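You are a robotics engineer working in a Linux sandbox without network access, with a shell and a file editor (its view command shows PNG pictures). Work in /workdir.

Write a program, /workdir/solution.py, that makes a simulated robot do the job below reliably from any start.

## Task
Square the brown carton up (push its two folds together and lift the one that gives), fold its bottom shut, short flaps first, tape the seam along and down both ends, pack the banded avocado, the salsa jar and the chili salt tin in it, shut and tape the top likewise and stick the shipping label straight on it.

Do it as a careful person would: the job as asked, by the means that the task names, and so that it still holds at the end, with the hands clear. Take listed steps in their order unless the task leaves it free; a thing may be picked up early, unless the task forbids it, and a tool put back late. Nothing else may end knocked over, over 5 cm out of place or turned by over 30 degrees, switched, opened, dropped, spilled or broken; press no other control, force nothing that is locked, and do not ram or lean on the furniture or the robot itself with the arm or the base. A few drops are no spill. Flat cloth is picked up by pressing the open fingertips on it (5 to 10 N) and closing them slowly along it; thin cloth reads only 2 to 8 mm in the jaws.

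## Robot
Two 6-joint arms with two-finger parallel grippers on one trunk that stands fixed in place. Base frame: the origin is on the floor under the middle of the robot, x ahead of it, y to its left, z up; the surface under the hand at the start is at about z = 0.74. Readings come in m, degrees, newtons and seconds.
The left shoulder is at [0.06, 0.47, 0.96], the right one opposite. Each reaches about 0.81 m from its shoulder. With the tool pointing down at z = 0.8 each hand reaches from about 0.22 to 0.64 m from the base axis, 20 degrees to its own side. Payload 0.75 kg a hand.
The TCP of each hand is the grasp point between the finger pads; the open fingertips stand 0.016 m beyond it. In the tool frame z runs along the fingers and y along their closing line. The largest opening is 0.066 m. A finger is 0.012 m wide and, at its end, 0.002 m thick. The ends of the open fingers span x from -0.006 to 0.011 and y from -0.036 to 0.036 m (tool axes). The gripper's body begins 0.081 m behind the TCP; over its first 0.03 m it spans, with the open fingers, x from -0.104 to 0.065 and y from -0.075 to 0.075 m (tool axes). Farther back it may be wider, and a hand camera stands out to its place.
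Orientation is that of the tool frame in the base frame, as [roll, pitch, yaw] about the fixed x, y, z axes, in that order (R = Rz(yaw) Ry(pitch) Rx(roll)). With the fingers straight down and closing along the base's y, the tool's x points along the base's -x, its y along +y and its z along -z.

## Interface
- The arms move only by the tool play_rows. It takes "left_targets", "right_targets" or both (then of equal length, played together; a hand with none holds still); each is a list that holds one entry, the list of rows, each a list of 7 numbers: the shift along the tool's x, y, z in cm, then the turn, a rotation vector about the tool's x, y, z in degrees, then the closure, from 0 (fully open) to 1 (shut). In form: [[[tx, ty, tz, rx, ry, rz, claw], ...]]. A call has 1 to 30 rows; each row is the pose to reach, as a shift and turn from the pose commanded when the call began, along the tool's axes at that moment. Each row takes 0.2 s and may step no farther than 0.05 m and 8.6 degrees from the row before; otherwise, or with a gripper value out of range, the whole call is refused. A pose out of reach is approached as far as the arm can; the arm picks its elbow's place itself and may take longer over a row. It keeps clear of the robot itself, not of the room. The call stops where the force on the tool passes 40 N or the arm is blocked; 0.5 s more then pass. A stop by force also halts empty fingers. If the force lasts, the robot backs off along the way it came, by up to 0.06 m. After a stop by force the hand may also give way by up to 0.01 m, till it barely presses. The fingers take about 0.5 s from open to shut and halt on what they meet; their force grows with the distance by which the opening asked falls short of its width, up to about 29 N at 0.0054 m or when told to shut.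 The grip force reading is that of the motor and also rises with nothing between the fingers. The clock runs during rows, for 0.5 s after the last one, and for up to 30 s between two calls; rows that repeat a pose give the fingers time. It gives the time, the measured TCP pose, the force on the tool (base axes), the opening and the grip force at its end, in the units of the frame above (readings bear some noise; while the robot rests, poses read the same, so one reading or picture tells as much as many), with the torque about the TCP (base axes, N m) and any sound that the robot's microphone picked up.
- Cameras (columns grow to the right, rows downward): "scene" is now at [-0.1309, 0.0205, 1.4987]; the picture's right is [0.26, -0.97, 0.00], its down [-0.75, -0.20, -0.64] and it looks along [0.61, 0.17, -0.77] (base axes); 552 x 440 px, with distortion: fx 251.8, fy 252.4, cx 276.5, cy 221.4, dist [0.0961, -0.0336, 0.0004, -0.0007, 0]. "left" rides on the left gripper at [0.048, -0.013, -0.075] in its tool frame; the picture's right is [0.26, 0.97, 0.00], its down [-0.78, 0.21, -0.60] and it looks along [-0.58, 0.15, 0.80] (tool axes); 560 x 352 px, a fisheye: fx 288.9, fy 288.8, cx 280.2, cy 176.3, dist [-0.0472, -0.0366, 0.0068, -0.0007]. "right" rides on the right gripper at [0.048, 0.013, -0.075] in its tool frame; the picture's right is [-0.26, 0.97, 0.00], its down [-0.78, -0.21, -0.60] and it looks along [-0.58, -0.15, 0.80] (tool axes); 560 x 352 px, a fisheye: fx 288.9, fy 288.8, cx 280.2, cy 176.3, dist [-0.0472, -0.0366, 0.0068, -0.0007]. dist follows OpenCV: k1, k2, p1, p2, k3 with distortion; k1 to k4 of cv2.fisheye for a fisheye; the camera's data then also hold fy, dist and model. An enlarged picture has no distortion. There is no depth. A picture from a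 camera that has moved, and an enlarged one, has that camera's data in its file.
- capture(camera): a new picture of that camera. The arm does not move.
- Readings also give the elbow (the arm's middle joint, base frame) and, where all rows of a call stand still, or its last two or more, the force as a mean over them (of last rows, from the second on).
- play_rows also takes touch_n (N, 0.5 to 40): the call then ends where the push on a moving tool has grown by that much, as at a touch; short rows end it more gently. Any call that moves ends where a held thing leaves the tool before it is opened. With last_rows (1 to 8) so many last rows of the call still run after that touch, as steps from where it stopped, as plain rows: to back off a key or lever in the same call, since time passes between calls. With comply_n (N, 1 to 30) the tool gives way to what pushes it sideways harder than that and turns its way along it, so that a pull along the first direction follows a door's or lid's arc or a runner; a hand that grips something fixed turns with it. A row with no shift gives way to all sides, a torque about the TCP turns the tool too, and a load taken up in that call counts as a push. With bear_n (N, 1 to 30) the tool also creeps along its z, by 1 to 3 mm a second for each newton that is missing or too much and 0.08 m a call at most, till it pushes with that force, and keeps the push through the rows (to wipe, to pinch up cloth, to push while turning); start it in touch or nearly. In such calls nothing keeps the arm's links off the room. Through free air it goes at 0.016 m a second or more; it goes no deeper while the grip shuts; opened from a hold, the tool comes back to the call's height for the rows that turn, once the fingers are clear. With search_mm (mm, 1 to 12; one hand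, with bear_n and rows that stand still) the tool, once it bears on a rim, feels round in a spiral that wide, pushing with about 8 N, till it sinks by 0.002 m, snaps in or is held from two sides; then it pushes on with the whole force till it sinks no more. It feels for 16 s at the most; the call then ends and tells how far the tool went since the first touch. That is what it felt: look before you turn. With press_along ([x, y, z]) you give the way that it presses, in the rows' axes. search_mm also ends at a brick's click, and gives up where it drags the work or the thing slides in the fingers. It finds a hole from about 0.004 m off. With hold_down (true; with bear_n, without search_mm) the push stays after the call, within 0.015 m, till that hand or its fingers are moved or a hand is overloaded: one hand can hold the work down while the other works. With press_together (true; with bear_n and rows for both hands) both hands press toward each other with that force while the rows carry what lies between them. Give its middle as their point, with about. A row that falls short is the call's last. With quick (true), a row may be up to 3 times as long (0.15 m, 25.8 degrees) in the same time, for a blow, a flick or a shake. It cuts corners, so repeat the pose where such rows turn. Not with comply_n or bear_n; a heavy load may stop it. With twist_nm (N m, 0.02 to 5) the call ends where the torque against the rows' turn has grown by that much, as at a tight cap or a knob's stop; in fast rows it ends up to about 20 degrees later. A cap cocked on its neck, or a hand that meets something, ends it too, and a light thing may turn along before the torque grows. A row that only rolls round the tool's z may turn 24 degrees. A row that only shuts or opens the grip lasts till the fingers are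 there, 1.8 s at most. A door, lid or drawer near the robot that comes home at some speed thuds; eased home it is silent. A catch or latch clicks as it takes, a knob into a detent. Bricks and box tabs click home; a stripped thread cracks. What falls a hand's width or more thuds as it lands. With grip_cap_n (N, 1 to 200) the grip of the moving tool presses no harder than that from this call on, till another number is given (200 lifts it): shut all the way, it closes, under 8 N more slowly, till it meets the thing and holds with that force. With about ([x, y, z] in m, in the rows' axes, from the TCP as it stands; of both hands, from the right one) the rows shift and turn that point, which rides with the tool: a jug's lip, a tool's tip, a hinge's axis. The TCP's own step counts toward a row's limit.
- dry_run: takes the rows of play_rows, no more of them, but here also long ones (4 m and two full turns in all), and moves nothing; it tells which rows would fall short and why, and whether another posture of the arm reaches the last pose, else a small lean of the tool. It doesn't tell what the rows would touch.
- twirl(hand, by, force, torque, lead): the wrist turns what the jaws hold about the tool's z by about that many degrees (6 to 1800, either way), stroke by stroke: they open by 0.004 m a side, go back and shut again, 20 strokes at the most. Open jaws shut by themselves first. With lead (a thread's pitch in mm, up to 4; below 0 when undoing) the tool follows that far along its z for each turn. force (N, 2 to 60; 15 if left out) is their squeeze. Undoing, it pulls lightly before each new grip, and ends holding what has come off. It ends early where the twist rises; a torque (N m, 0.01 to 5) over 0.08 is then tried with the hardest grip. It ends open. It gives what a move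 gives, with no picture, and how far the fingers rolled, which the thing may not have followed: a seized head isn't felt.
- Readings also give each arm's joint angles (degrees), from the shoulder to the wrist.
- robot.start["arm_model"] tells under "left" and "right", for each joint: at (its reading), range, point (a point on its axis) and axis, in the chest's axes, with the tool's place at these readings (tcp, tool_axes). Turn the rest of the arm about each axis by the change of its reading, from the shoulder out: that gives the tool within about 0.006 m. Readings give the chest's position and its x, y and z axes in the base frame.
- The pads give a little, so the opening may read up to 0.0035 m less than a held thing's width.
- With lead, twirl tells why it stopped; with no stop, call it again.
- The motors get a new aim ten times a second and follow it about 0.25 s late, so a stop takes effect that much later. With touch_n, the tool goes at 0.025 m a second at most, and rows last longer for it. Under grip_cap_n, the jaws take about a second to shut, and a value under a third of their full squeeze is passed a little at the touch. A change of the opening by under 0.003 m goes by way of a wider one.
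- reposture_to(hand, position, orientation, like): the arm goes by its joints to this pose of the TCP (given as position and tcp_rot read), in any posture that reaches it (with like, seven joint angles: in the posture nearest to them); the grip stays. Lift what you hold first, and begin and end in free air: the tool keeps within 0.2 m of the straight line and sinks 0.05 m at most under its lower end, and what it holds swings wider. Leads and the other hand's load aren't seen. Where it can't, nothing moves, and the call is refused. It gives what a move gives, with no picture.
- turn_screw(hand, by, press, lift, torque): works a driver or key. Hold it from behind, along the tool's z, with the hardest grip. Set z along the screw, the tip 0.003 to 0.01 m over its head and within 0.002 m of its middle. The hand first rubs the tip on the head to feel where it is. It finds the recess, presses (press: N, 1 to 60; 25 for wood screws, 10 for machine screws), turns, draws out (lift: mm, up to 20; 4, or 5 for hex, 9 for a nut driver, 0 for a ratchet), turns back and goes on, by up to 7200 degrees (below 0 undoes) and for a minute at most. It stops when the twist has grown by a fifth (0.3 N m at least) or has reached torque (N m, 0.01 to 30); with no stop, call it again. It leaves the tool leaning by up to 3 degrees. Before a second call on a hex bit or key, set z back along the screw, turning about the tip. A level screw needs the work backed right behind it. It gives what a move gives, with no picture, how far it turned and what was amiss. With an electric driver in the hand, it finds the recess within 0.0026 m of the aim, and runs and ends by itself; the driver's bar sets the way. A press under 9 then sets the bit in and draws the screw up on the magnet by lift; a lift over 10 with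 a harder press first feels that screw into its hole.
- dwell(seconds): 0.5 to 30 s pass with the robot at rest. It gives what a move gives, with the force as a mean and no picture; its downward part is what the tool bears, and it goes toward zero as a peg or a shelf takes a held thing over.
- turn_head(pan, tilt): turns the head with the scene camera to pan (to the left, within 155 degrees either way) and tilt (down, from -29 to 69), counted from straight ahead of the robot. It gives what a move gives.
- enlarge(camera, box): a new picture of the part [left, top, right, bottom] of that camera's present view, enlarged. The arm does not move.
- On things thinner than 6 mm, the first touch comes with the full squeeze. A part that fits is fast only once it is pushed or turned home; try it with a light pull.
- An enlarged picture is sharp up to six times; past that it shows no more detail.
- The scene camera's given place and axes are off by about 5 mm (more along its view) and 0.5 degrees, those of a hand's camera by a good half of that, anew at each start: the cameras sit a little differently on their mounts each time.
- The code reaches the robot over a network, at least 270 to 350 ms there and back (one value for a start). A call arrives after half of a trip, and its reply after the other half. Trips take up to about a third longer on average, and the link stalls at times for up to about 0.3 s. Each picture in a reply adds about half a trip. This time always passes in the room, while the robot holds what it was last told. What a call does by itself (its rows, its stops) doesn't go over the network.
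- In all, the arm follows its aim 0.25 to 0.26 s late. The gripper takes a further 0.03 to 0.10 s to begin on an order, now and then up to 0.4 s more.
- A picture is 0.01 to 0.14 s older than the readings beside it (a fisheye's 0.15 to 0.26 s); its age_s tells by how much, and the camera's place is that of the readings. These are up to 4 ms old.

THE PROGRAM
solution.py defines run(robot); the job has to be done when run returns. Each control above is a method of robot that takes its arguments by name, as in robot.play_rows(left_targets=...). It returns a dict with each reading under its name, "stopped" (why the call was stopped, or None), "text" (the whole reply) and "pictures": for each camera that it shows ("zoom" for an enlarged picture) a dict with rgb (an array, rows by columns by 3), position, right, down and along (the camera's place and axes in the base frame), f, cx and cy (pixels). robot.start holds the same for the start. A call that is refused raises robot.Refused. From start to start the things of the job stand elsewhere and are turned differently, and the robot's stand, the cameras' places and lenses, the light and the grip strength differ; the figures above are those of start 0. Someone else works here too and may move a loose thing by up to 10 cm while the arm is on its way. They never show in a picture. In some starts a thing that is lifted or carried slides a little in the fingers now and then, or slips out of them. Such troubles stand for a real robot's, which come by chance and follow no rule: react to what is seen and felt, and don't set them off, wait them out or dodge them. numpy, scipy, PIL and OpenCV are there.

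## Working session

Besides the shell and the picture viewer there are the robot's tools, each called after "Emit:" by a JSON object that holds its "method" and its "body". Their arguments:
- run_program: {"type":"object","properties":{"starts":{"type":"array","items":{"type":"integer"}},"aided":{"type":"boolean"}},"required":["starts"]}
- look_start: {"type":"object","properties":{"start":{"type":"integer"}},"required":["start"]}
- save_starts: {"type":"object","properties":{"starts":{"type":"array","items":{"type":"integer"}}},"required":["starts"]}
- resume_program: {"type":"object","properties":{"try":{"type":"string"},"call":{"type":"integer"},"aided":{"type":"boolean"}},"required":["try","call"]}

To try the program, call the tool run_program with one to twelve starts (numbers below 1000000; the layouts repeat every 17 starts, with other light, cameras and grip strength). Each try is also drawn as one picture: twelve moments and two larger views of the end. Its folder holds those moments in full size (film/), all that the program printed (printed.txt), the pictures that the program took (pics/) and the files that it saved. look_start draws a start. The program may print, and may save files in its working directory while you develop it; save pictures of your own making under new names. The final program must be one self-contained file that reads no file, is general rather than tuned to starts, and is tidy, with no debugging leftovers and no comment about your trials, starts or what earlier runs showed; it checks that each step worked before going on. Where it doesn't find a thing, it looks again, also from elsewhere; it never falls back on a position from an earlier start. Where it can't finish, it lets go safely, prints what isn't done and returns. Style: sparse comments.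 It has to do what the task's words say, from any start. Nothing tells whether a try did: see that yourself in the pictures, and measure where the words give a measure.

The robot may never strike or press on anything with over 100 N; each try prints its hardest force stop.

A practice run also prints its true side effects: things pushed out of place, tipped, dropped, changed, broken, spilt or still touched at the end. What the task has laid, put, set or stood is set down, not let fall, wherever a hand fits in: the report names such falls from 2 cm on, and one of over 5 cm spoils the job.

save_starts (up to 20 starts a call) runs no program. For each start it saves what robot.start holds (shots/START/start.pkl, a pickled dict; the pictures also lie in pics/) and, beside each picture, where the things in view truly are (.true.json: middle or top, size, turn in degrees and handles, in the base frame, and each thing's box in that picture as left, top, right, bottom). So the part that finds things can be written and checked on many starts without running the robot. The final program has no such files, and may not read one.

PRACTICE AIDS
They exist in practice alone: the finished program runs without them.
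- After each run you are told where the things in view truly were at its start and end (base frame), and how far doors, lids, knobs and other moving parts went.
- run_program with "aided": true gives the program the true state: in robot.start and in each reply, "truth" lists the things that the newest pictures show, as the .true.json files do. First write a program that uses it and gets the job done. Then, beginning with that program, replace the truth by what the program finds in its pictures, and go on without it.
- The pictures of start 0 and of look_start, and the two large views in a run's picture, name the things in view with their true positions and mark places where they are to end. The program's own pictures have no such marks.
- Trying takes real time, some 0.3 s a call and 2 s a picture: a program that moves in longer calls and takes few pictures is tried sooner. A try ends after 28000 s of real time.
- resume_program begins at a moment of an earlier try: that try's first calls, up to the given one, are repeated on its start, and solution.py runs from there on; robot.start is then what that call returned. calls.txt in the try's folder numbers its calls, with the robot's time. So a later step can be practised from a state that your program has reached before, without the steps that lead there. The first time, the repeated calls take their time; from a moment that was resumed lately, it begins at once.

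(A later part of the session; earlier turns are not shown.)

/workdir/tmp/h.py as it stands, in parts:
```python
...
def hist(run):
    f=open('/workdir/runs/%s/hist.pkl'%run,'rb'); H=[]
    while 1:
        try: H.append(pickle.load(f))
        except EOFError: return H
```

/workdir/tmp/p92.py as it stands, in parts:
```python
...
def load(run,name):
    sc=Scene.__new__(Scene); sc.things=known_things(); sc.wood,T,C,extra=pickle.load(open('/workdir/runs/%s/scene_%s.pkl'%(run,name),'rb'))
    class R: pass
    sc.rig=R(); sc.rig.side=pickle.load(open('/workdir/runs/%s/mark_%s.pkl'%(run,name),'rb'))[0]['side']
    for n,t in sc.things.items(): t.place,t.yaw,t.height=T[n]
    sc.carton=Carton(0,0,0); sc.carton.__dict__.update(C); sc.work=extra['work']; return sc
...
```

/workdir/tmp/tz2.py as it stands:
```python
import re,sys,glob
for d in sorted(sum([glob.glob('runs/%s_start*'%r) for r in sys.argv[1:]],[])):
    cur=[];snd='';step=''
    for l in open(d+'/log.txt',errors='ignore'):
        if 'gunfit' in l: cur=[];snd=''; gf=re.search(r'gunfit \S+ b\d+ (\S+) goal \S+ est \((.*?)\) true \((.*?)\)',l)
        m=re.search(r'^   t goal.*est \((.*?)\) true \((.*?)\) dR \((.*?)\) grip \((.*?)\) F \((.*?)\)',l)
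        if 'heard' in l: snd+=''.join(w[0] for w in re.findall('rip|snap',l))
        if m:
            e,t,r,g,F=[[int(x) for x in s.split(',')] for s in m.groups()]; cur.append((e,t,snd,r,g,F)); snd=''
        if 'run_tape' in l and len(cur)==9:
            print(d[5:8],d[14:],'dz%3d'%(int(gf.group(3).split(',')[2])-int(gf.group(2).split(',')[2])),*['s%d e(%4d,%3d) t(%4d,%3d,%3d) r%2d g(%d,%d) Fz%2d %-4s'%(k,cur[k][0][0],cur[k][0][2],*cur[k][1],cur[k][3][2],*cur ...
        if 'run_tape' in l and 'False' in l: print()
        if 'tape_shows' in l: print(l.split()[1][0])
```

```bash
cd /workdir; for s in 126 88; do echo == $s; cat runs/090_start$s/printed.txt | tail -5; tail -25 runs/090_start$s/log.txt | cut -c1-220; done; python3 tmp/tz2.py 090 | cut -c1-220
```

```text
== 126
   t goal (-116,0,-62) est (-105,1,-59) true (-120,0,-67) dR (-1,-0,-6) grip (-55,-21,1) F (-6,15,-1) g23.0 C(351,-226,861) y-33 t90 kb=90 w=89 lb=90 fb=90 ft=3
   #255 heard: snap
   t goal (-150,-0,40) est (-150,-1,36) true (-165,-2,31) dR (-0,-1,-6) grip (-55,-22,1) F (0,1,-10) g23.0 C(351,-226,861) y-33 t90 kb=90 w=89 lb=90 fb=90 kt=-2 ft=3
  run_tape True
  release r(405,-662,764)e(4,-1,5)F(-0,-0,-3) C(352,-224,861) y-33 t90
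  carton (395,-162,912) y-32.8 s-4.4 (86,59,86,28) 0.45 err(2,1) y+0.2 |  fb=90 rb=90 w=89 lb=90 kb=90
  carton (394,-162,912) y-33.0 s-4.7 (90,90,90,90) 0.53 err(1,1) y+0.0 |  fb=90 rb=90 w=89 lb=90 kb=90
  tape_shows True
MARK tape_bottom call 273 t 619 03:12:34
  pinch 0.0 r(432,-276,777)e(17,-16,10)F(2,-5,3) C(341,-223,861) y-37 t90 kb=90 w=89 lb=90 fb=90 rb=90 ft=3 kt=-9
  release r(429,-273,777)e(14,-12,9)F(0,-5,1) C(341,-222,861) y-37 t90 kb=90 w=89 lb=90 fb=90 rb=90 ft=3 kt=-9
  carton (392,-157,912) y-37.5 s-5.0 (90,90,90,90) 0.51 err(2,1) y-0.3 |  fb=90 rb=90 w=89 lb=90 kb=90 ft=-2
  pinch 2.5 r(405,-261,765)e(1,-4,-3)F(3,-1,-5) C(344,-218,861) y-37 t90 kb=90 w=89 lb=90 fb=90 rb=90 kt=-4
  release r(300,-257,889)e(-2,2,4)F(2,0,6) C(405,-179,886) y-94 t179 w=89 rb=90 fb=90 kb=90 lb=90
  carton (396,-226,814) y-101.1 s1.5 (6,1,0,1) 0.30  |  rt=16 w=89 kb=90
  carton (427,-233,814) y-104.3 s-0.7 (-5,-3,2,-5) 0.39  |  rt=16 w=89 kb=90
  carton (426,-234,814) y-103.5 s-1.5 (-3,-0,-1,-5) 0.38  |  rt=16 w=89 kb=90
  carton (428,-234,814) y-103.5 s-1.6 (-4,4,2,-6) 0.39  |  rt=16 w=89 kb=90
  carton (425,-233,814) y-103.9 s-1.0 (-4,-2,1,-2) 0.37  |  rt=16 w=89 kb=90
  carton (424,-233,814) y-103.7 s-0.8 (-3,-1,1,-1) 0.37  |  rt=16 w=89 kb=90
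  carton (422,-232,814) y-104.2 s-0.3 (-3,1,2,2) 0.37  |  rt=16 w=89 kb=90
FAILED turn_over Failed('the carton was not found after it was set down') 
 l(291,470,1064)e(-3,0,2)F(2,-0,0) r(292,-469,1066)e(-3,1,4)F(0,1,-3) C(498,-256,792) y-105 t90 rt=16 w=89 kb=90
  release l(290,471,1064)e(-4,0,2)F(2,-1,2) C(498,-256,792) y-105 t90 rt=16 w=89 kb=90
  release r(293,-470,1069)e(-2,-0,7)F(3,0,1) C(498,-256,792) y-105 t90 rt=16 w=89 kb=90
== 88
MARK tape_bottom call 259 t 598 03:12:04
  pinch 0.0 r(423,-283,777)e(18,-16,10)F(3,-6,4) C(332,-228,861) y-36 t90 kb=90 w=89 lb=90 fb=90 rb=90 ft=3 kt=-7
  release r(421,-277,776)e(15,-11,9)F(-0,-4,2) C(331,-228,861) y-37 t90 kb=90 w=89 lb=90 fb=90 rb=90 ft=3 kt=-7
  carton (381,-166,912) y-36.3 s-3.0 (90,90,90,90) 0.53 err(3,0) y+0.5 |  fb=90 rb=90 w=89 lb=90 kb=90
  pinch 2.6 r(397,-270,765)e(1,-5,-3)F(-1,-2,-2) C(333,-226,861) y-37 t90 kb=90 w=89 lb=90 fb=90 ft=2 rb=90 kt=-4
  release r(300,-256,890)e(-2,3,5)F(-3,-1,15) C(407,-180,887) y-94 t177 w=89 rb=90 kt=3 fb=90 kb=90 lb=90
  carton (339,-209,814) y-102.0 s0.7 (3,0,1,-2) 0.37  |  rt=12 w=89 rb=90 fb=90 kb=90
  carton (348,-227,814) y-117.8 s4.0 (1,-3,-3,-1) 0.42  |  rt=12 w=89 rb=90 fb=90 kb=90
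  carton (348,-229,814) y-118.4 s5.7 (2,2,1,-3) 0.44  |  rt=12 w=89 rb=90 fb=90 kb=90
  carton (350,-227,814) y-120.2 s4.8 (-3,1,2,-3) 0.43  |  rt=12 w=89 rb=90 fb=90 kb=90
  carton (348,-229,814) y-118.4 s5.6 (2,-1,-1,-3) 0.44  |  rt=12 w=89 rb=90 fb=90 kb=90
  carton (350,-225,814) y-119.1 s3.0 (-3,-3,2,-1) 0.41  |  rt=12 w=89 rb=90 fb=90 kb=90
  carton (350,-227,814) y-120.4 s5.2 (-3,2,4,-1) 0.45  |  rt=12 w=89 rb=90 fb=90 kb=90
  release r(329,-216,902)e(-1,-1,7)F(-0,2,-4) C(512,-322,792) y-118 t90 w=89 rt=12 kb=90 lb=90 rb=90
  carton (423,-276,814) y-118.2 s4.1 (3,6,4,-1) 0.35  |  rt=12 w=89 kb=90 fb=90
  carton (454,-290,814) y-118.9 s6.2 (-2,3,2,-5) 0.40  |  rt=12 w=89 kb=90 fb=90
  carton (447,-286,814) y-118.7 s5.9 (-2,2,3,-2) 0.37  |  rt=12 w=89 kb=90 fb=90
  carton (455,-290,814) y-118.6 s4.9 (-1,6,1,-6) 0.39  |  rt=12 w=89 kb=90 fb=90
  carton (450,-281,814) y-118.9 s0.9 (-5,3,5,-3) 0.38  |  rt=12 w=89 kb=90 fb=90
  carton (447,-282,814) y-117.4 s1.5 (-1,5,3,-0) 0.36  |  rt=12 w=89 kb=90 fb=90
  carton (437,-283,814) y-116.5 s4.7 (2,0,2,3) 0.37  |  rt=12 w=89 kb=90 fb=90
FAILED turn_over Failed('the carton was not found') 
 l(292,470,1063)e(-2,0,1)F(1,1,-0) r(291,-471,1068)e(-3,-2,5)F(6,1,5) C(512,-322,792) y-118 t90 rt=12 w=89 kb=90 fb=90
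  release l(292,470,1063)e(-3,0,1)F(2,-0,1) C(512,-322,792) y-118 t90 rt=12 w=89 kb=90 fb=90
  release r(290,-471,1066)e(-5,-1,3)F(4,1,2) C(512,-322,792) y-118 t90 rt=12 w=89 kb=90 fb=90
090 105 dz  3 s3 e( -12, 13) t( -23, -6, 11) r-3 g(-65,-14) Fz 9 rrr  s4 e( -69, 12) t( -60, -7, 10) r 4 g(-65,-10) Fz-2 rr   s5 e(-123,-12) t(-125, -9,-27) r-2 g(-68,-11) Fz 0 rr   T T
090 105 dz  3 s3 e( -10,  8) t( -17, -6, 10) r-1 g(-65,-15) Fz 5 rrrr s4 e( -72,  7) t( -65,-12, 10) r 4 g(-67,-10) Fz-1 rrr  s5 e(-120, -6) t(-125, -4,-16) r-2 g(-68,-12) Fz-3 rr   T T
090 126 dz  2 s3 e( -11, 10) t( -10, -3, 10) r 0 g(-54,-19) Fz 5 rrr  s4 e( -73,  5) t( -62, -6, 10) r 3 g(-55,-20) Fz-3 rrr  s5 e(-122,-13) t(-119, -4,-11) r 0 g(-56,-21) Fz-1 rr   T T
T
090 89 dz -1 s3 e(  -9, 16) t(  -7,  0, 11) r-1 g(-56,-23) Fz11 rrr  s4 e( -76, 10) t( -57, -3, 10) r 3 g(-59,-25) Fz-4 rrr  s5 e(-123,-12) t(-111,  3, -8) r 1 g(-59,-23) Fz 0 rr   T T
090 89 dz -1 s3 e(  -9, 13) t(  -4, -5, 10) r 0 g(-52,-22) Fz 9 rrr  s4 e( -75,  8) t( -59, -4, 10) r 2 g(-54,-25) Fz-2 rr   s5 e(-120,-11) t(-111,  4, -6) r 1 g(-54,-22) Fz-1 r    T T
```

```bash
cd /workdir; cat src/70_flip.py; cat src/90_job.py
```

```text
# ---------------------------------------------------------------- turning the carton

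def resting_height(angle, foot=HALF_DEPTH + FLAP):
    """Height of the walls' middle when the carton leans by angle from standing on an end that is foot below."""
    return TABLE + foot * cos(angle) + HALF_WIDTH * sin(angle)


def carried(grasp, frames):
    """The hand's poses while the thing that it holds goes through the frames (origin, axes)."""
    (p, R), (c0, M0) = grasp[:2], frames[0]
    return [(c + M @ M0.T @ (p - c0), M @ M0.T @ R) for c, M in frames]


def carry_carton(scene, way, end, sink, **pace):
    """Carries the carton along way to rest as end; if it slips out it may have fallen back or on."""
    rig, start, (p0, R0) = scene.rig, scene.carton, scene.rig.goal('right')
    guesses = [end]
    if rig.gap('right') > 0.001 and rig.move(right=way, **pace):
        rig.shift('right', -Z * sink, step=0.004)
    else:
        p, R = rig.goal('right')
        guesses = [carton.placed(p + R @ R0.T @ (start.middle - p0), heading(R @ R0.T @ start.u)) for carton in (start, end)]
    rig.release('right', 0.02 if end.lying else 0.03)
    scene.expect(max(guesses, key=lambda carton: carton.block().top))
    if end.lying:
        rig.shift('right', scene.carton.u * 0.05, step=0.01)
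    rig.park('right')
    seen = [carton for carton in guesses if scene.expect(carton) and scene.sees_carton(reach=0.022, skew=5)]
    if not seen:
        raise Failed('the carton was not found after it was set down')
    scene.expect(max(seen, key=lambda carton: carton.score))


def lay_way(carton, place, swerve):
    """Round the far end to the right long flap, then with the carton to its side."""
    start = carton.middle
    p, R, *_ = at_tip(carton.at(END - 0.025, -WIDTH / 2 - 0.0015) * vec(1, 1, 0) + Z * (TABLE + 0.028),
                      tool(carton.yaw + 180, 57))
    frames = [(start, rz(carton.yaw))]
    for angle, part in ((4, 0), (12, 0.3), (25, 0.6), (45, 0.85), (60, 1), (75, 1), (90, 1)):
        c = (start + (place - start) * part) * vec(1, 1, 0) + Z * (resting_height(angle) + 0.012)
        frames.append((c, rz(carton.yaw + (-90 - carton.yaw) * part) @ turn(-X * angle)))
    before = p + R @ TIP - R[:, 2] * 0.042
    return [at_tip(before - carton.n * 0.06 + Z * 0.04, rz(-25) @ R, 0.024), at_tip(before, rz(-swerve) @ R)] \
        + carried((p, R), frames)


def lay_on_side(scene, place):
    """Takes the upturned carton by the end of a long flap on which it stands, and lays it down, mouth to the robot."""
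    rig = scene.rig
    for _ in range(5):
        carton = scene.carton
        way = easiest('right', [lay_way(carton, place, swerve) for swerve in (0, 5, 10, 15)], 8)
        pin = [at_tip(carton.at(0, 0.03, CARD + over), tool(-85, 60, -90), 0, -Z * force) for over, force in ((0.02, 0), (0, 21))]
        rig.enter('left', pin)
        rig.move(left=pin[1], step=0.006)
        rig.enter('right', way)
        rig.move(right=way[1], step=0.015)
        rig.settle('right')
        rig.move(right=(*way[2], None, -carton.u * 3), step=0.006)
        rig.shift('right', carton.u * np.clip(rig.lag('right') @ carton.u, -0.008, 0), -carton.u * 3)
        if rig.pinch('right') > 0.001 and norm(rig.pose('right')[0] - way[2][0]) < 0.012:
            rig.park('left')
            end = Carton(vec(place[0] - HALF_DEPTH, place[1], TABLE + HALF_WIDTH), -90, WALL + 0.001, lying=True)
            carry_carton(scene, way[3:], end, 0.012, step=0.015, swing=4)
        else:
            rig.release('right', 0.024)
            rig.move(right=way[1::-1], step=0.015)
            rig.park(*HANDS)
            scene.measure()
        if scene.carton.lying:
            return
    raise Failed('the carton could not be laid on its side')


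def stand_way(centre, yaw, place, foot, facing=WORK_YAW):
    """For the carton on its side: takes the upper flap that points to the robot and swings it upright."""
    u, v = rz(yaw)[:, 0], rz(yaw)[:, 1]
    hinge, way = centre - v * HALF_DEPTH + Z * (HALF_WIDTH - 0.002), []
    for angle in range(0, 91, 15):
        part, swing = min(1, angle / 30), rz((facing - yaw) * max(0, angle - 30) / 60)
        c = (centre + (place - centre) * part) * vec(1, 1, 0) + Z * (resting_height(90 - angle, foot) + 0.02 * part)
        R = tool(yaw + 90, 66 * (1 - angle / 90), -90)
        way.append(at_tip(c + swing @ (turn(-u * angle) @ (hinge - centre) - R[:, 2] * 0.025), swing @ R)[:2])
    return way


def stand_up(scene, place):
    """Stands the lying carton up at a place, with the end that faced the robot on top."""
    rig = scene.rig
    for _ in range(4):
        carton = scene.carton
        facing = WORK_YAW - np.clip(0.3 * carton.skew, -4, 0)
        way = stand_way(carton.middle, carton.yaw, place, carton.depth - HALF_DEPTH, facing)
        p, R = way[0]
        rig.enter('right', [(p - carton.n * 0.065 - Z * 0.004, R, JAWS)] + way)
        rig.move(right=(p - Z * 0.004,))
        rig.move(right=(p, R, 0), rows=5)
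        rig.move(right=(), rows=2)
        if rig.gap('right') > 0.001:
            end = Carton(place + Z * (TABLE + carton.depth), facing, carton.depth)
            end.skew = carton.skew - 5 * (carton.depth > WALL + 0.01)
            carry_carton(scene, way[1:], end, 0.017)
        else:
            rig.release('right')
            rig.shift('right', -carton.n * 0.065)
            rig.park('right')
            scene.measure(reach=0.025, skew=4)
        if not scene.carton.lying:
            return
    raise Failed('the carton could not be stood up')


def turn_bottom_up(scene):
    stand_up(scene, scene.work)


def turn_over(scene):
    """Leaves the carton on its taped bottom, far enough from the tray for the right hand to work in between."""
    lay_on_side(scene, vec(WORK_X, min(scene.work[1] - 0.01, -0.18), 0))
    stand_up(scene, vec(WORK_X, min(scene.work[1], scene.things['tray'].place[1] - 0.36), 0))


# ---------------------------------------------------------------- the job

STEPS = (('squaring the carton up', square_up), ('turning its bottom up', turn_bottom_up),
         ('folding the bottom', fold_bottom), ('taping the bottom', tape_bottom), ('turning the carton over', turn_over),
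         ('packing the goods', pack_goods), ('folding the top', fold_top), ('taping the top', tape_top),
         ('sticking the label on', stick_label))


def set_up(robot):
    rig = Rig(robot)
    for hand in HANDS:
        rig.reposture(hand, *PARK[hand])
    eye = Eye(rig)
    calibrate(rig, eye)
    scene = Scene(rig, eye)
    scene.survey()
    return scene


def stand_down(rig):
    """Puts back what the hands still hold and takes them clear, as far as that can be done."""
    for hand, arm in rig.arms.items():
        for action in (lambda: arm.put_back and arm.put_back(), lambda: rig.release(hand), lambda: rig.park(hand)):
            try:
                action()
            except (Failed, rig.robot.Refused) as trouble:
                print('While letting go:', trouble)


def run(robot):
    scene, done = None, 0
    try:
        scene = set_up(robot)
        for _, step in STEPS:
            step(scene)
            done += 1
    except (Failed, robot.Refused) as trouble:
        print(f'Stopped, since {trouble}. Not done:', ', '.join(name for name, _ in STEPS[done:]))
        if scene:
            stand_down(scene.rig)
```

```bash
cd /workdir; grep -n "" runs/090_start126/calls.txt | sed -n 272,322p | cut -c1-200; echo; grep -c . runs/090_start126/log.txt; grep -n "stop\|STOP\|force" runs/090_start126/log.txt runs/090_start88/log.txt | cut -c1-250; ls runs/090_start126 runs/090_start126/pics | head -30; ls runs/090_start126/pics | tail -20
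```

```text
272:272 621.1 s enlarge
273:273 621.6 s enlarge
274:274 626.8 s play_rows
275:275 628.2 s play_rows
276:276 630.0 s play_rows
277:277 635.4 s play_rows
278:278 637.3 s play_rows
279:279 639.5 s play_rows
280:280 640.7 s play_rows
281:281 641.7 s play_rows
282:282 642.8 s play_rows
283:283 645.3 s play_rows
284:284 646.5 s play_rows
285:285 648.4 s play_rows
286:286 649.6 s play_rows
287:287 651.8 s play_rows
288:288 654.7 s play_rows
289:289 656.6 s play_rows
290:290 661.5 s play_rows
291:291 663.4 s play_rows
292:292 668.7 s play_rows
293:293 669.1 s enlarge
294:294 674.6 s play_rows
295:295 676.1 s play_rows
296:296 677.9 s play_rows
297:297 683.4 s play_rows
298:298 685.2 s play_rows
299:299 687.3 s play_rows
300:300 688.4 s play_rows
301:301 689.5 s play_rows
302:302 690.5 s play_rows
303:303 693.0 s play_rows
304:304 694.1 s play_rows
305:305 696.0 s play_rows
306:306 697.2 s play_rows
307:307 699.1 s play_rows
308:308 704.1 s play_rows
309:309 711.0 s play_rows
310:310 712.2 s play_rows
311:311 714.0 s play_rows
312:312 716.7 s play_rows
313:313 718.7 s play_rows
314:314 720.8 s play_rows
315:315 725.3 s play_rows
316:316 725.7 s enlarge
317:317 726.8 s enlarge
318:318 727.8 s enlarge
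319:319 728.8 s enlarge
320:320 729.9 s enlarge
321:321 730.8 s enlarge
322:322 731.9 s enlarge

99
runs/090_start126/log.txt:25:   #127 stopped in row 1 (right hand): the force on the tool passed its limit at 47 N (the readings are from after the stop); the commanded pose is now the me
runs/090_start88/log.txt:23:   #103 stopped in row 16 (left hand): the force on the tool passed its limit at 40 N (the readings are from after the stop); the commanded pose is now the me
runs/090_start126:
calls.txt
film
film.png
hist.pkl
log.txt
mark_cal.pkl
mark_fold_bottom.pkl
mark_square_up.pkl
mark_tape_bottom.pkl
mark_turn_bottom_up.pkl
pics
printed.txt
s_0.png
s_1.png
s_2.png
s_3.png
s_fail.png
scene_cal.pkl
scene_fold_bottom.pkl
scene_square_up.pkl
scene_tape_bottom.pkl
scene_turn_bottom_up.pkl
solution.py

runs/090_start126/pics:
000_left.json
000_left.png
000_right.json
000_right.png
339_zoom.json
339_zoom.png
364_zoom.json
364_zoom.png
365_zoom.json
365_zoom.png
366_zoom.json
366_zoom.png
367_zoom.json
367_zoom.png
368_zoom.json
368_zoom.png
369_zoom.json
369_zoom.png
370_zoom.json
370_zoom.png
371_zoom.json
371_zoom.png
375_scene.json
375_scene.png
```

```bash
cd /workdir; grep -A3 "MARK tape_bottom" runs/08[345]_start*/log.txt runs/090_start*/log.txt | grep -v MARK | grep "pinch\|release" | cut -c6-150 | head -70; cat src/dev.py dev/aid.py
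```

```text
083_start76/log.txt-  pinch 2.7 r(407,-256,768)e(6,-6,0)F(-3,-3,0) C(334,-204,861) y-37 t90 kb=90 w=89 lb=90 rb=90 fb=90 ft=2
083_start76/log.txt-  release r(301,-256,891)e(-1,2,5)F(-9,-1,16) C(399,-163,887) y-93 t179 w=89 rb=90 fb=90 kb=90 lb=90
083_start78/log.txt-  pinch 2.4 r(433,-268,763)e(3,-5,-5)F(1,-1,-2) C(356,-222,862) y-33 t90 kb=90 w=89 rb=90 lb=90 fb=90
083_start78/log.txt-  release r(302,-258,888)e(0,1,3)F(-4,-1,16) C(396,-163,888) y-93 t177 w=89 rb=90 fb=90 kt=3 kb=90 lb=90
083_start79/log.txt-  pinch 2.2 r(406,-256,770)e(6,-8,2)F(-3,-3,-1) C(340,-194,861) y-42 t90 kb=90 w=90 rb=90 lb=90 fb=90
083_start79/log.txt-  release r(301,-257,889)e(-1,1,3)F(-7,-1,13) C(396,-159,887) y-91 t178 w=90 rb=90 fb=90 kt=2 kb=90 lb=90
083_start81/log.txt-  pinch 2.4 r(434,-269,767)e(6,-7,-1)F(2,-1,-1) C(362,-222,861) y-34 t90 kb=90 w=89 lb=90 rb=90 fb=90
083_start81/log.txt-  release r(303,-257,890)e(1,1,4)F(-6,-1,16) C(402,-165,886) y-93 t179 w=89 rb=90 fb=90 kb=90 lb=90
083_start82/log.txt-  pinch 2.4 r(414,-257,771)e(8,-7,3)F(0,-3,-0) C(336,-204,861) y-34 t90 kb=90 w=89 lb=90 rb=90 fb=90 ft=2
083_start82/log.txt-  release r(303,-259,892)e(1,-0,7)F(-5,-2,18) C(399,-165,886) y-93 t179 w=89 rb=90 fb=90 kb=90 lb=90
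083_start84/log.txt-  pinch 0.0 r(430,-263,773)e(10,-8,5)F(-6,-3,1) C(334,-212,861) y-35 t90 kb=90 w=89 rb=90 lb=90 fb=90 ft=3 kt=-6
083_start84/log.txt-  release r(430,-262,773)e(9,-6,5)F(7,-1,-0) C(335,-210,861) y-35 t90 kb=90 w=89 rb=90 lb=90 fb=90 kt=-4
083_start85/log.txt-  pinch 2.5 r(412,-266,767)e(4,-5,-1)F(0,-2,-1) C(335,-218,861) y-34 t90 kb=90 w=89 rb=90 lb=90 fb=90
083_start85/log.txt-  release r(299,-256,891)e(-2,2,6)F(-6,-2,18) C(399,-163,887) y-92 t177 w=89 rb=90 fb=90 kt=3 kb=90 lb=90
083_start86/log.txt-  pinch 2.2 r(407,-292,768)e(5,-5,-0)F(-3,-2,-0) C(326,-249,861) y-35 t90 kb=90 w=89 rb=90 lb=90 fb=90 ft=2
083_start86/log.txt-  release r(300,-288,891)e(-2,1,6)F(-5,-0,18) C(396,-203,887) y-93 t178 w=89 rb=90 fb=90 kt=2 kb=90 lb=90
083_start87/log.txt-  pinch 2.3 r(423,-267,769)e(7,-8,1)F(-3,-3,-0) C(346,-208,861) y-37 t90 kb=90 w=89 rb=90 lb=90 fb=90 ft=2
083_start87/log.txt-  release r(306,-261,888)e(4,-2,3)F(-3,0,2) C(341,-201,861) y-38 t90 fb=90 rb=90 w=89 lb=90 kb=90
083_start88/log.txt-  pinch 0.0 r(416,-254,775)e(10,-9,7)F(0,-4,2) C(324,-198,861) y-39 t90 kb=90 w=89 lb=90 rb=90 fb=90 ft=3 kt=-7
083_start88/log.txt-  release r(415,-253,774)e(9,-7,6)F(4,-3,-0) C(326,-195,861) y-39 t90 kb=90 w=89 rb=90 lb=90 fb=90 kt=-5
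083_start89/log.txt-  pinch 2.6 r(437,-273,764)e(2,-5,-3)F(-6,-2,-2) C(374,-228,863) y-34 t91 kb=90 w=90 lb=90 rb=90 fb=90
083_start89/log.txt-  release r(301,-257,889)e(-1,2,4)F(-3,-1,11) C(407,-166,886) y-92 t179 w=90 rb=90 fb=90 kb=90 lb=90
083_start90/log.txt-  pinch 2.3 r(426,-280,770)e(6,-7,2)F(1,-2,-1) C(346,-230,861) y-32 t90 kb=90 w=89 rb=90 lb=90 fb=90
083_start90/log.txt-  release r(302,-258,892)e(-0,0,7)F(-3,-1,9) C(397,-158,887) y-90 t178 w=89 rb=90 fb=90 kt=2 kb=90 lb=90
084_start100/log.txt-  pinch 0.0 r(433,-281,774)e(9,-9,6)F(0,-3,1) C(346,-222,861) y-41 t90 kb=90 w=89 rb=90 lb=90 fb=90 ft=3 kt=-6
084_start100/log.txt-  release r(433,-279,774)e(9,-8,6)F(-4,-3,-0) C(347,-220,861) y-41 t90 kb=90 w=89 rb=90 lb=90 fb=90 kt=-5
084_start101/log.txt-  pinch 0.0 r(439,-266,775)e(10,-10,7)F(1,-3,1) C(343,-215,861) y-35 t90 kb=90 w=89 rb=90 lb=90 fb=90 ft=3 kt=-7
084_start101/log.txt-  release r(439,-264,774)e(10,-8,6)F(-0,-3,0) C(344,-214,861) y-35 t90 kb=90 w=89 rb=90 lb=90 fb=90 ft=2 kt=-6
084_start102/log.txt-  pinch 2.3 r(416,-260,768)e(6,-6,0)F(2,-2,-0) C(337,-212,861) y-32 t90 kb=90 w=89 rb=90 lb=90 fb=90 ft=2
084_start102/log.txt-  release r(301,-256,891)e(-1,3,6)F(-7,0,17) C(398,-162,887) y-93 t178 w=89 rb=90 fb=90 kt=2 kb=90 lb=90
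084_start91/log.txt-  pinch 2.5 r(420,-262,769)e(6,-6,1)F(7,-1,0) C(343,-214,861) y-33 t90 kb=90 w=89 rb=90 lb=90 fb=90
084_start91/log.txt-  release r(300,-258,890)e(-1,1,5)F(-6,-0,16) C(398,-166,887) y-93 t179 w=89 rb=90 fb=90 kb=90 lb=90
084_start92/log.txt-  pinch 2.3 r(420,-261,765)e(4,-5,-3)F(0,-2,-1) C(347,-216,861) y-33 t90 kb=90 w=89 lb=90 rb=90 fb=90 kt=-2
084_start92/log.txt-  release r(302,-258,891)e(-0,1,6)F(-2,-1,11) C(404,-169,886) y-93 t179 w=89 rb=90 fb=90 kb=90 lb=90
084_start93/log.txt-  pinch 2.6 r(422,-277,766)e(4,-5,-2)F(1,-2,-3) C(344,-232,861) y-31 t90 kb=90 w=89 rb=90 lb=90 fb=90
084_start93/log.txt-  release r(301,-256,891)e(-1,3,5)F(-4,0,16) C(403,-165,886) y-93 t179 w=89 rb=90 fb=90 kb=90 lb=90
084_start94/log.txt-  pinch 2.5 r(411,-283,769)e(4,-8,1)F(-3,-4,-0) C(341,-218,862) y-42 t90 kb=90 w=90 rb=90 lb=90 fb=90
084_start94/log.txt-  release r(302,-259,890)e(-0,0,5)F(-2,-1,10) C(396,-158,886) y-91 t180 w=90 rb=90 fb=90 kb=90 lb=90
084_start95/log.txt-  pinch 2.5 r(425,-274,765)e(3,-6,-3)F(1,-1,-2) C(353,-223,862) y-37 t90 kb=90 w=89 rb=90 lb=90 fb=90
084_start95/log.txt-  release r(301,-259,890)e(-1,-0,4)F(-6,-1,16) C(397,-169,886) y-92 t179 w=89 rb=90 fb=90 kb=90 lb=90
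084_start96/log.txt-  pinch 0.0 r(420,-261,774)e(8,-5,6)F(-6,-4,1) C(340,-202,861) y-41 t90 kb=90 w=90 rb=90 lb=90 fb=90 ft=2 kt=-5
084_start96/log.txt-  release r(421,-262,773)e(8,-6,5)F(4,-2,-1) C(341,-200,861) y-41 t90 kb=90 w=90 rb=90 lb=90 fb=90 kt=-3
084_start97/log.txt-  pinch 2.4 r(427,-267,767)e(5,-6,-1)F(0,-2,0) C(349,-219,861) y-34 t90 kb=90 w=89 lb=90 rb=90 fb=90 ft=2
084_start97/log.txt-  release r(302,-258,891)e(-0,1,6)F(-1,-1,11) C(395,-165,886) y-91 t180 w=89 rb=90 fb=90 kb=90 lb=90
084_start98/log.txt-  pinch 0.0 r(424,-276,773)e(9,-6,5)F(-1,-4,1) C(336,-223,861) y-37 t90 kb=90 w=90 rb=90 lb=90 fb=90 ft=3 kt=-6
084_start98/log.txt-  release r(423,-275,773)e(9,-5,5)F(0,-1,0) C(337,-222,861) y-37 t90 kb=90 w=90 rb=90 lb=90 fb=90 ft=2 kt=-5
084_start99/log.txt-  pinch 0.0 r(414,-255,771)e(6,-4,3)F(0,-1,-3) C(327,-191,861) y-41 t90 kb=90 w=90 lb=90 rb=90 fb=90 ft=2
084_start99/log.txt-  release r(414,-256,771)e(6,-5,3)F(4,-2,-3) C(328,-190,861) y-42 t90 kb=90 w=90 lb=90 rb=90 fb=90
090_start105/log.txt-  pinch 2.6 r(387,-264,766)e(1,-4,-2)F(-3,-1,-1) C(318,-221,861) y-33 t90 kb=90 w=89 lb=90 fb=90 rb=90 ft=3
090_start105/log.txt-  release r(299,-256,890)e(-2,3,5)F(-4,-0,15) C(406,-177,887) y-95 t178 w=89 rb=90 fb=90 kt=2 kb=90 lb=90
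090_start126/log.txt-  pinch 0.0 r(432,-276,777)e(17,-16,10)F(2,-5,3) C(341,-223,861) y-37 t90 kb=90 w=89 lb=90 fb=90 rb=90 ft=3 kt=-9
090_start126/log.txt-  release r(429,-273,777)e(14,-12,9)F(0,-5,1) C(341,-222,861) y-37 t90 kb=90 w=89 lb=90 fb=90 rb=90 ft=3 kt=-9
090_start88/log.txt-  pinch 0.0 r(423,-283,777)e(18,-16,10)F(3,-6,4) C(332,-228,861) y-36 t90 kb=90 w=89 lb=90 fb=90 rb=90 ft=3 kt=-7
090_start88/log.txt-  release r(421,-277,776)e(15,-11,9)F(-0,-4,2) C(331,-228,861) y-37 t90 kb=90 w=89 lb=90 fb=90 rb=90 ft=3 kt=-7
090_start89/log.txt-  pinch 0.0 r(440,-279,776)e(16,-14,8)F(-8,-6,3) C(354,-228,861) y-36 t90 kb=90 w=89 lb=90 fb=90 rb=90 ft=3 kt=-9
090_start89/log.txt-  release r(439,-276,775)e(14,-11,7)F(8,-3,0) C(355,-226,861) y-36 t90 kb=90 w=89 lb=90 fb=90 rb=90 kt=-7

# ================= development only
import pickle, os, copy, time, traceback
np.set_printoptions(precision=4,suppress=True,linewidth=170)
LOG=open('log.txt','w') if os.environ.get('OFFLINE') is None else None
def fm(v,n=0,k=1): return '('+','.join('%.*f'%(n,x*k) for x in v)+')'
def mm(v): return fm(v,0,1000)
def log(*a): print(*a,file=LOG,flush=True)
DRY=False; TRUTH={}; MEM={}; NCALL=[0]; SC=[None]; PICS=True
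_call=Rig.call
def call(self,name,**args):
    r=_call(self,name,**args); NCALL[0]+=1
    if 'truth' in r:
        [TRUTH.pop(k) for k in list(TRUTH) if 'carton' in k]; TRUTH.update({t['name']:t for t in r['truth']})
    t=[l[:150] for l in r['text'].split('\n') if l.strip() and not l.startswith(('left_','right_','time','chest','head','right joints','left joints')) and 'truth' not in l and not l.startswith('stops so far')]
    if t and name not in('enlarge','capture'): log('   #%d'%NCALL[0],*t[:3])
    if 'left_position' in r: pickle.dump((name,args,{k:v for k,v in r.items() if k not in('pictures',)},{h:(a.q,a.aim,a.drag,a.trim,a.push,a.offset,a.goal) for h,a in self.arms.items()},NCALL[0]),open('hist.pkl','ab'))
    return r
Rig.call=call
def smark(name,sc,**extra):
    rig,eye=sc.rig,sc.eye
    st={k:v for k,v in rig.__dict__.items() if k not in('robot','tallest')}; st['reply']={k:v for k,v in rig.reply.items() if k!='pictures'}; st['arms']={h:dict(a.__dict__) for h,a in rig.arms.items()}
    pickle.dump((st,eye.correction,eye.whole,[],NCALL[0],dict(TRUTH)),open('mark_%s.pkl'%name,'wb'))
    extra.update(work=sc.work,gun_home=sc.gun_home,gun=None)
    pickle.dump((sc.wood,{n:(t.place,t.yaw,t.height) for n,t in sc.things.items()},sc.carton and sc.carton.__dict__,extra),open('scene_%s.pkl'%name,'wb'))
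    log('MARK',name,'call',NCALL[0],'t %.0f'%rig.reply['time_s'],time.strftime('%H:%M:%S'))
def sresume(robot,run,name):
    st,corr,whole,more,n,T=pickle.load(open('/workdir/runs/%s/mark_%s.pkl'%(run,name),'rb'))
    rig=Rig.__new__(Rig); A={h:Arm(h) for h in HANDS}
    for h in HANDS: A[h].__dict__.update(st['arms'][h])
    rig.robot=robot; rig.sounds=[]; rig.tallest=TABLE_TOP; rig.side=-.68; rig.__dict__.update(st); rig.arms=A; eye=Eye.__new__(Eye); eye.rig=rig; eye.correction=corr; eye.whole=whole; NCALL[0]=n; TRUTH.update(T)
    f='/workdir/runs/%s/scene_%s.pkl'%(run,name)
    if not os.path.exists(f): sc=Scene(rig,eye); sc.survey(); return sc
    sc=Scene.__new__(Scene); sc.rig,sc.eye,sc.things,sc.carton=rig,eye,known_things(),None
    sc.wood,T,C,extra=pickle.load(open(f,'rb')); MEM.update(extra); sc.work,sc.gun_home,sc.gun=extra.get('work'),extra.get('gun_home'),None
    sc.gun_higher=0; sc.gun_home=sc.gun_home or T['tape gun'][:2]
    for a in A.values(): a.put_back=None
    for n,t in sc.things.items(): t.place,t.yaw,t.height=T[n]
    if C: sc.carton=Carton(0,0,0); sc.carton.__dict__.update(C); sc.expect(sc.carton)
    SC[0]=sc
    return sc
def tr(n): return TRUTH.get(n)
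def angles():
    s=''
    for n,t in TRUTH.items():
        if n=='brown carton': s='C%s y%.0f t%.0f'%(mm(t['centre']),t['yaw'],t['tilt'])+s
        elif n.endswith('wall'):
            if 'w=' not in s: s+=' w=%.0f'%(180-t['now'] if 'back' in n else t['now'])
        elif n.endswith('flap') and abs(t['now'])>1.5: s+=' %s%s=%.0f'%(n.split()[2][0].replace('b','k'),n.split()[3][0],t['now'])
    return s
def brief(rig,tag='',hands=HANDS):
    log(tag,*[h[0]+mm(rig.tip(h))+'e'+mm(rig.pose(h)[0]-rig.goal(h)[0])+'F'+fm(rig.force(h)) for h in hands],angles())
def away(rig):
    rig.call('turn_head',pan=-100,tilt=-25); rig.call('capture',camera='scene')
def shot(eye,name,p,r=0.15):
    if DRY: return
    v=eye.look(np.array(p,float),r); cv2.imwrite('s_%s.png'%name,(255*(v.rgb[...,::-1]/255)**.75).astype(np.uint8)); return v
def handshot(rig,h,name):
    p=rig.call('capture',camera=h)['pictures'][h]; cv2.imwrite('s_%s.png'%name,p['rgb'][...,::-1]); return p
def guntrue(R0):
    t=tr('red tape gun'); c=vec(*t['centre']); h=vec(*t['handles'][0])-c
    def f(v):
        R=turn(v)@R0
        return np.r_[(R@vec(-0.093,-0.0175,0)-h)*1000,np.degrees(np.arccos(min(1,R[2,2])))-t['tilt'],v*.05]
    return c,turn(least_squares(f,np.zeros(3)).x)@R0
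def gunlog(rig,gun,tag,k=None):
    p,R=rig.pose('right'); RG=R@gun.axes; x=(); f=(lambda P:mm(P)) if k is None else (lambda P:mm((P-k.centre-Z*CARD)@np.c_[k.u,k.n,Z]))
    if tr('red tape gun') and not DRY:
        c,Rt=guntrue(RG); x=('true',f(c+Rt@ROLLER),'dR',fm(rotvec(RG.T@Rt)),'grip',mm(Rt.T@(p-c)))
    log(tag,'goal',f(rig.goal('right')[0]+rig.goal('right')[1]@gun.roller),'est',f(p+R@gun.roller),*x,'F',fm(rig.force('right')),'g%.1f'%(rig.gap('right')*1000),angles())
TN={'tray':'goods tray','avocado':'banded avocado','jar':'salsa jar','tin':'chili salt tin','label':'shipping label','tape gun':'red tape gun','flat carton':'brown carton'}
def klog(k):
    l,r=tr('brown carton left wall'),tr('brown carton right wall'); e=''
    if l and r and not DRY:
        l,r=vec(*l['centre']),vec(*r['centre']); e='err%s y%+.1f'%(mm((k.centre-(rz(k.yaw)@turn(X*90*k.lying))[:,2]*.051-(l+r)/2)[:2]),wrap(k.yaw-heading(r-l),180))
    log('  carton',mm(k.centre),'y%.1f s%.1f'%(k.yaw,k.skew),fm(list(k.flaps.values())),'%.2f'%k.score,e,'|',angles().partition(' t')[2][2:])
def glog(tag,n,k=None):
    t=tr(TN[n]); log('  ',tag,n,'none' if not t else (mm(vec(*t['centre']) if k is None else (vec(*t['centre'])-k.centre*vec(1,1,0))@rz(k.yaw)),'y%.0f t%.0f'%(t['yaw'],t['tilt'])))
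def after(owner,name,f):
    get=(lambda:globals()[name]) if owner is None else (lambda:getattr(owner,name)); old=get()
    def new(*a,**k):
        r=old(*a,**k); f(r,*a,**k); return r
    new.__name__=name
    if owner is None: globals()[name]=new
    else: setattr(owner,name,new)
def lf(r,sc,name,near,reach):
    t=sc.things[name]; T=tr(TN[name]); e=''
    if r and T and not DRY:
        y=T['yaw']+90*(name=='label'); e='err'+mm(t.place[:2]-vec(*T['centre'][:2])-rz(y)[:2,0]*{'avocado':-.0055,'flat carton':.07}.get(name,0))+' y%+.0f'%wrap(t.yaw-y,t.period)
    log('  look',name,*((mm(t.place),'y%.0f'%t.yaw,'%.2f'%t.score,e) if r else ('NO',)))
after(Scene,'look_for',lf)
after(Carton,'fit',lambda r,k,*a:klog(k))
after(Gun,'fit',lambda r,g,*a:gunlog(g.rig,g,'  gunfit %.2f b%.0f %s'%(r,np.degrees(np.arccos(-g.axes[2,2])),mm(-g.axes.T@g.origin))))
after(None,'plan_squaring',lambda r,*a:log('  plan %.0f'%r[0],r[1] is not None and mm(r[1]),r[2]))
after(None,'lift_fold',lambda r,rig,f,y,A,*a:brief(rig,'  lift%d'%A[-1]))
after(Rig,'feel',lambda r,rig,h,*a,**k:brief(rig,'  feel %s'%r,[h]))
after(Rig,'pinch',lambda r,rig,h:brief(rig,'  pinch %.1f'%(1000*r),[h]))
after(Rig,'release',lambda r,rig,h,*a:brief(rig,'  release',[h]))
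for n in('overbend','start_short_flap','press_short_flaps','close_in','fold_long_flap','hold_flaps_shut','slide_carton','drag'): after(None,n,lambda r,rig,*a,n=n:brief(rig,'  '+n))
for n in('run_tape','tape_shows','pick_up','lower','sight_gun','open_flat'): after(None,n,lambda r,*a,n=n:log('  '+n,r))
after(None,'lower_into_carton',lambda r,sc,n,*a:glog('in',n,sc.carton))
def lseat(r,view,p,R,sw):
    t=tr('shipping label'); a=(R@turn(Y*r[1]).T)[:,2]
    log('  seat %.2f sw%.0f->%.1f'%(r[0],sw,r[1]),mm(r[2]),'yaw %.1f'%heading(a),t and (mm(t['centre']),t['yaw']+90,t['tilt']),'gap',SC[0].rig.gap('left'))
after(None,'label_seat',lseat)
after(None,'fetch_gun',lambda r,*a:MEM.update(g=r))
after(Scene,'lost',lambda r,sc,n,s:glog('SLIP',n))
_move=Rig.move
def move(self,*a,**k):
    r=_move(self,*a,**k)
    if k.get('swing')==4 and SC[0] and self.arms['right'].load[0]==.3: gunlog(self,MEM['g'],'   t',SC[0].carton)
    return r
Rig.move=move
NAMES=[s.__name__ for _,s in STEPS]
def job(robot,res=None,upto=None):
    sc=None
    try:
        if res: sc=sresume(robot,*res); first=NAMES.index(res[1])+1 if res[1] in NAMES else 0
        else: sc=set_up(robot); first=0; log([a.offset.round(1) for a in sc.rig.arms.values()],sc.eye.correction,sc.rig.side); smark('cal',sc)
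        SC[0]=sc
        for i,n in list(enumerate(NAMES))[first:]:
            MEM['step']=n; globals()[n](sc)
            if PICS: shot(sc.eye,'%d'%i,sc.carton.block().centre,.17)
            smark(n,sc)
            if n==upto: break
        else: log('ALL DONE'); return sc
    except Exception as e:
        log('FAILED',MEM.get('step'),repr(e),'' if isinstance(e,Failed) else traceback.format_exc())
        if sc: shot(sc.eye,'fail',vec(.42,-.17,.8),.3); brief(sc.rig); stand_down(sc.rig)
    if sc: away(sc.rig)
    return sc
```

```bash
cd /workdir; cat > tmp/hl.py <<'EOF'
import pickle,sys,numpy as np
from scipy.spatial.transform import Rotation as Ro
d,a,b=sys.argv[1],int(sys.argv[2]),int(sys.argv[3])
f=open('runs/%s/hist.pkl'%d,'rb')
while True:
    try: name,args,r,arms,n=pickle.load(f)
    except EOFError: break
    if a<=n<=b:
        T={t['name']:t for t in r.get('truth',[])}
        c=T.get('brown carton'); rt=T.get('brown carton right top flap')
        R=Ro.from_euler('xyz',r['right_tcp_rot'],degrees=True).as_matrix()
        g=arms['right'][6]
        print(n,name[:5],len((args.get('right_targets') or [[]])[0]),'p',np.round(np.array(r['right_position'])*1000),'goal',np.round(g[0]*1000),'z',R[:,2].round(2),'F',np.round(r['right_contact_force']),'g%.1f'%(r['right_finger_gap']*1000),c and (np.round(np.array(c['centre'])*1000),c['yaw'],c['tilt']),rt and rt['now'],r.get('heard') or '')
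EOF
python3 tmp/hl.py 090_start126 303 315; echo; python3 tmp/hl.py 090_start88 290 302; echo; python3 tmp/hl.py 090_start105 1 1;  grep -A12 "MARK tape_bottom" runs/090_start105/log.txt runs/090_start89/log.txt | cut -c14-190; diff tmp/src_bak_086/70_flip.py src/70_flip.py; ls runs/090_start126/film
```

```text
303 play_ 8 p [ 424. -280.  784.] goal [ 419. -269.  780.] z [-0.66  0.51 -0.56] F [12. -2. -5.] g23.7 (array([ 344., -218.,  861.]), -37.0, 90) None 
304 play_ 1 p [ 413. -271.  779.] goal [ 413. -264.  780.] z [-0.67  0.5  -0.55] F [15. -1. -7.] g23.7 (array([ 344., -218.,  861.]), -37.0, 90) None 
305 play_ 5 p [ 413. -271.  779.] goal [ 413. -264.  780.] z [-0.67  0.49 -0.55] F [ 3. -1. -4.] g2.5 (array([ 344., -218.,  861.]), -37.0, 90) None 
306 play_ 2 p [ 413. -271.  779.] goal [ 413. -264.  780.] z [-0.67  0.49 -0.55] F [ 3. -1. -5.] g2.5 (array([ 344., -218.,  861.]), -37.0, 90) None 
307 play_ 0 p [ 412. -268.  780.] goal [ 413. -264.  780.] z [-0.67  0.49 -0.55] F [-0.  1.  0.] g2.5 (array([ 344., -214.,  862.]), -38.0, 90) None 
308 play_ 0 p [ 413. -268.  781.] goal [ 413. -264.  780.] z [-0.67  0.49 -0.56] F [ 1.  0. -5.] g2.5 (array([ 345., -213.,  863.]), -37.0, 90) None 
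309 play_ 30 p [ 304. -271.  899.] goal [ 314. -270.  897.] z [-0.56  0.83 -0.07] F [-8.  0.  3.] g2.5 (array([ 388., -184.,  908.]), -91.0, 173) None 
310 play_ 2 p [ 311. -272.  897.] goal [ 314. -270.  897.] z [-0.56  0.83 -0.  ] F [-7. -1.  3.] g2.5 (array([ 396., -185.,  895.]), -90.0, 179) None 
311 play_ 4 p [ 311. -272.  886.] goal [ 314. -270.  885.] z [-0.56  0.83  0.01] F [-7. -1.  6.] g2.5 (array([ 397., -185.,  886.]), -91.0, 180) None 
312 play_ 4 p [ 310. -271.  891.] goal [ 314. -270.  885.] z [-0.57  0.82  0.02] F [2. 0. 6.] g16.8 (array([ 405., -179.,  886.]), -94.0, 179) None 
313 play_ 5 p [ 311. -321.  890.] goal [ 314. -320.  885.] z [-0.56  0.83 -0.  ] F [-6.  1.  4.] g18.6 (array([ 405., -227.,  910.]), -92.0, 162) None 
314 play_ 5 p [ 311. -321.  992.] goal [ 314. -320.  990.] z [-0.56  0.83  0.  ] F [-2. -1. -6.] g19.6 (array([ 497., -255.,  799.]), -104.0, 92) None 
315 play_ 18 p [ 290. -473. 1084.] goal [ 295. -470. 1079.] z [ 0.18 -0.02 -0.98] F [ 0.  1. -3.] g19.6 (array([ 498., -256.,  792.]), -105.0, 90) None 

290 play_ 2 p [ 396. -281.  770.] goal [ 405. -272.  780.] z [-0.71  0.42 -0.57] F [-1. -2. -2.] g2.6 (array([ 333., -226.,  861.]), -37.0, 90) None 
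291 play_ 0 p [ 396. -278.  770.] goal [ 405. -272.  780.] z [-0.7   0.42 -0.57] F [1. 0. 0.] g2.5 (array([ 333., -222.,  862.]), -37.0, 90) None 
292 play_ 0 p [ 397. -277.  771.] goal [ 405. -272.  780.] z [-0.7   0.42 -0.57] F [4. 2. 0.] g2.5 (array([ 334., -222.,  863.]), -37.0, 90) None 
293 play_ 30 p [ 287. -272.  895.] goal [ 314. -270.  897.] z [-0.6   0.79 -0.12] F [-7. -2.  3.] g2.5 (array([ 389., -187.,  913.]), -91.0, 171) None 
294 play_ 3 p [ 298. -272.  890.] goal [ 314. -270.  897.] z [-0.61  0.79 -0.01] F [-8. -0.  3.] g2.5 (array([ 401., -186.,  891.]), -91.0, 177) None 
295 play_ 4 p [ 299. -272.  880.] goal [ 314. -270.  885.] z [-0.61  0.79 -0.01] F [-7. -2. 10.] g2.5 (array([ 402., -186.,  885.]), -91.0, 180) None 
296 play_ 4 p [ 297. -269.  884.] goal [ 314. -270.  885.] z [-0.63  0.78  0.01] F [-3. -1. 15.] g16.2 (array([ 407., -180.,  887.]), -94.0, 177) None 
297 play_ 5 p [ 299. -321.  885.] goal [ 314. -320.  885.] z [-0.62  0.78 -0.  ] F [-7. -0.  9.] g18.3 (array([ 410., -227.,  909.]), -93.0, 163) None 
298 play_ 5 p [ 302. -321.  983.] goal [ 314. -320.  990.] z [-0.6   0.8  -0.02] F [-2.  0. -6.] g20.1 (array([ 413., -264.,  793.]), -120.0, 91) None 
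299 play_ 18 p [ 292. -479. 1082.] goal [ 295. -470. 1079.] z [ 0.18 -0.05 -0.98] F [ 1. -0. -2.] g20.1 (array([ 412., -264.,  792.]), -120.0, 90) None 

1 repos 0 p [ 404. -100.  957.] goal [ 404. -101.  958.] z [-0.01 -0.01 -1.  ] F [5. 6. 2.] g66.0 (array([421.,  -8., 742.]), -86.0, 0) None 
t105/log.txt:MARK tape_bottom call 256 t 572 03:11:23
t105/log.txt-  pinch 2.6 r(387,-264,766)e(1,-4,-2)F(-3,-1,-1) C(318,-221,861) y-33 t90 kb=90 w=89 lb=90 fb=90 rb=90 ft=3
t105/log.txt-  release r(299,-256,890)e(-2,3,5)F(-4,-0,15) C(406,-177,887) y-95 t178 w=89 rb=90 fb=90 kt=2 kb=90 lb=90
t105/log.txt-  carton (355,-202,814) y-88.3 s0.2 (6,2,1,-1) 0.56  | 0 rt=12 w=89 fb=90 kb=90
t105/log.txt-  release r(432,-110,869)e(-1,-0,-2)F(-2,-2,1) C(421,-103,792) y-32 t90 rt=12 fb=90 w=89 lb=90 kb=90
t105/log.txt-  carton (385,-164,843) y-31.5 s-0.8 (10,-3,1,1) 0.60  |  rt=12 w=89 kb=90
t105/log.txt-MARK turn_over call 288 t 658 03:12:59
t105/log.txt-  look tin (478,249,777) y0 0.84 err(3,0) y+0
t105/log.txt-  look tin (478,249,777) y0 0.85 err(3,0) y+0
t105/log.txt-   #301 stopped in row 5 (left hand): the held thing left the tool; the commanded pose is now the measured one
t105/log.txt-  release l(484,254,802)e(2,3,0)F(-1,-0,-6) C(421,-103,792) y-32 t90 w=89 fb=90 lb=90
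t105/log.txt-   SLIP tin ('(480,250,761)', 'y-11 t0')
t105/log.txt-  look tin (482,250,777) y0 0.86 err(2,-0) y+0

t89/log.txt:MARK tape_bottom call 251 t 562 03:11:29
t89/log.txt-  pinch 0.0 r(440,-279,776)e(16,-14,8)F(-8,-6,3) C(354,-228,861) y-36 t90 kb=90 w=89 lb=90 fb=90 rb=90 ft=3 kt=-9
t89/log.txt-  release r(439,-276,775)e(14,-11,7)F(8,-3,0) C(355,-226,861) y-36 t90 kb=90 w=89 lb=90 fb=90 rb=90 kt=-7
t89/log.txt-  carton (397,-163,912) y-35.7 s-2.9 (90,90,90,90) 0.52 err(-5,-0) y+0.7 |  fb=90 rb=90 w=89 lb=90 kb=90
t89/log.txt-  pinch 2.6 r(415,-267,763)e(1,-4,-5)F(1,-0,-5) C(358,-222,861) y-36 t90 kb=90 w=89 lb=90 fb=90 rb=90 kt=-3
t89/log.txt-  release r(299,-256,889)e(-2,3,4)F(-6,0,12) C(416,-180,887) y-98 t179 w=89 rb=90 fb=90 kb=90 lb=90
t89/log.txt-  carton (359,-168,814) y-91.1 s1.9 (10,3,2,-3) 0.58  | 0 rt=12 w=89 fb=90
t89/log.txt-  release r(433,-141,868)e(0,-1,-3)F(0,1,1) C(446,-146,792) y-31 t90 rt=12 fb=90 w=89 lb=90 kb=90
t89/log.txt-  carton (402,-206,843) y-31.1 s1.1 (9,-1,3,1) 0.58  |  rt=12 w=89 kb=90
t89/log.txt-MARK turn_over call 301 t 690 03:13:44
t89/log.txt-  look tin (415,113,777) y0 0.86 err(-8,1) y+0
t89/log.txt-  look tin (415,113,777) y0 0.86 err(-8,1) y+0
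t89/log.txt-  pick_up True
00_0s.png
01_16s.png
02_56s.png
03_85s.png
04_132s.png
05_164s.png
06_246s.png
07_312s.png
08_436s.png
09_555s.png
10_725s.png
11_740s.png
```

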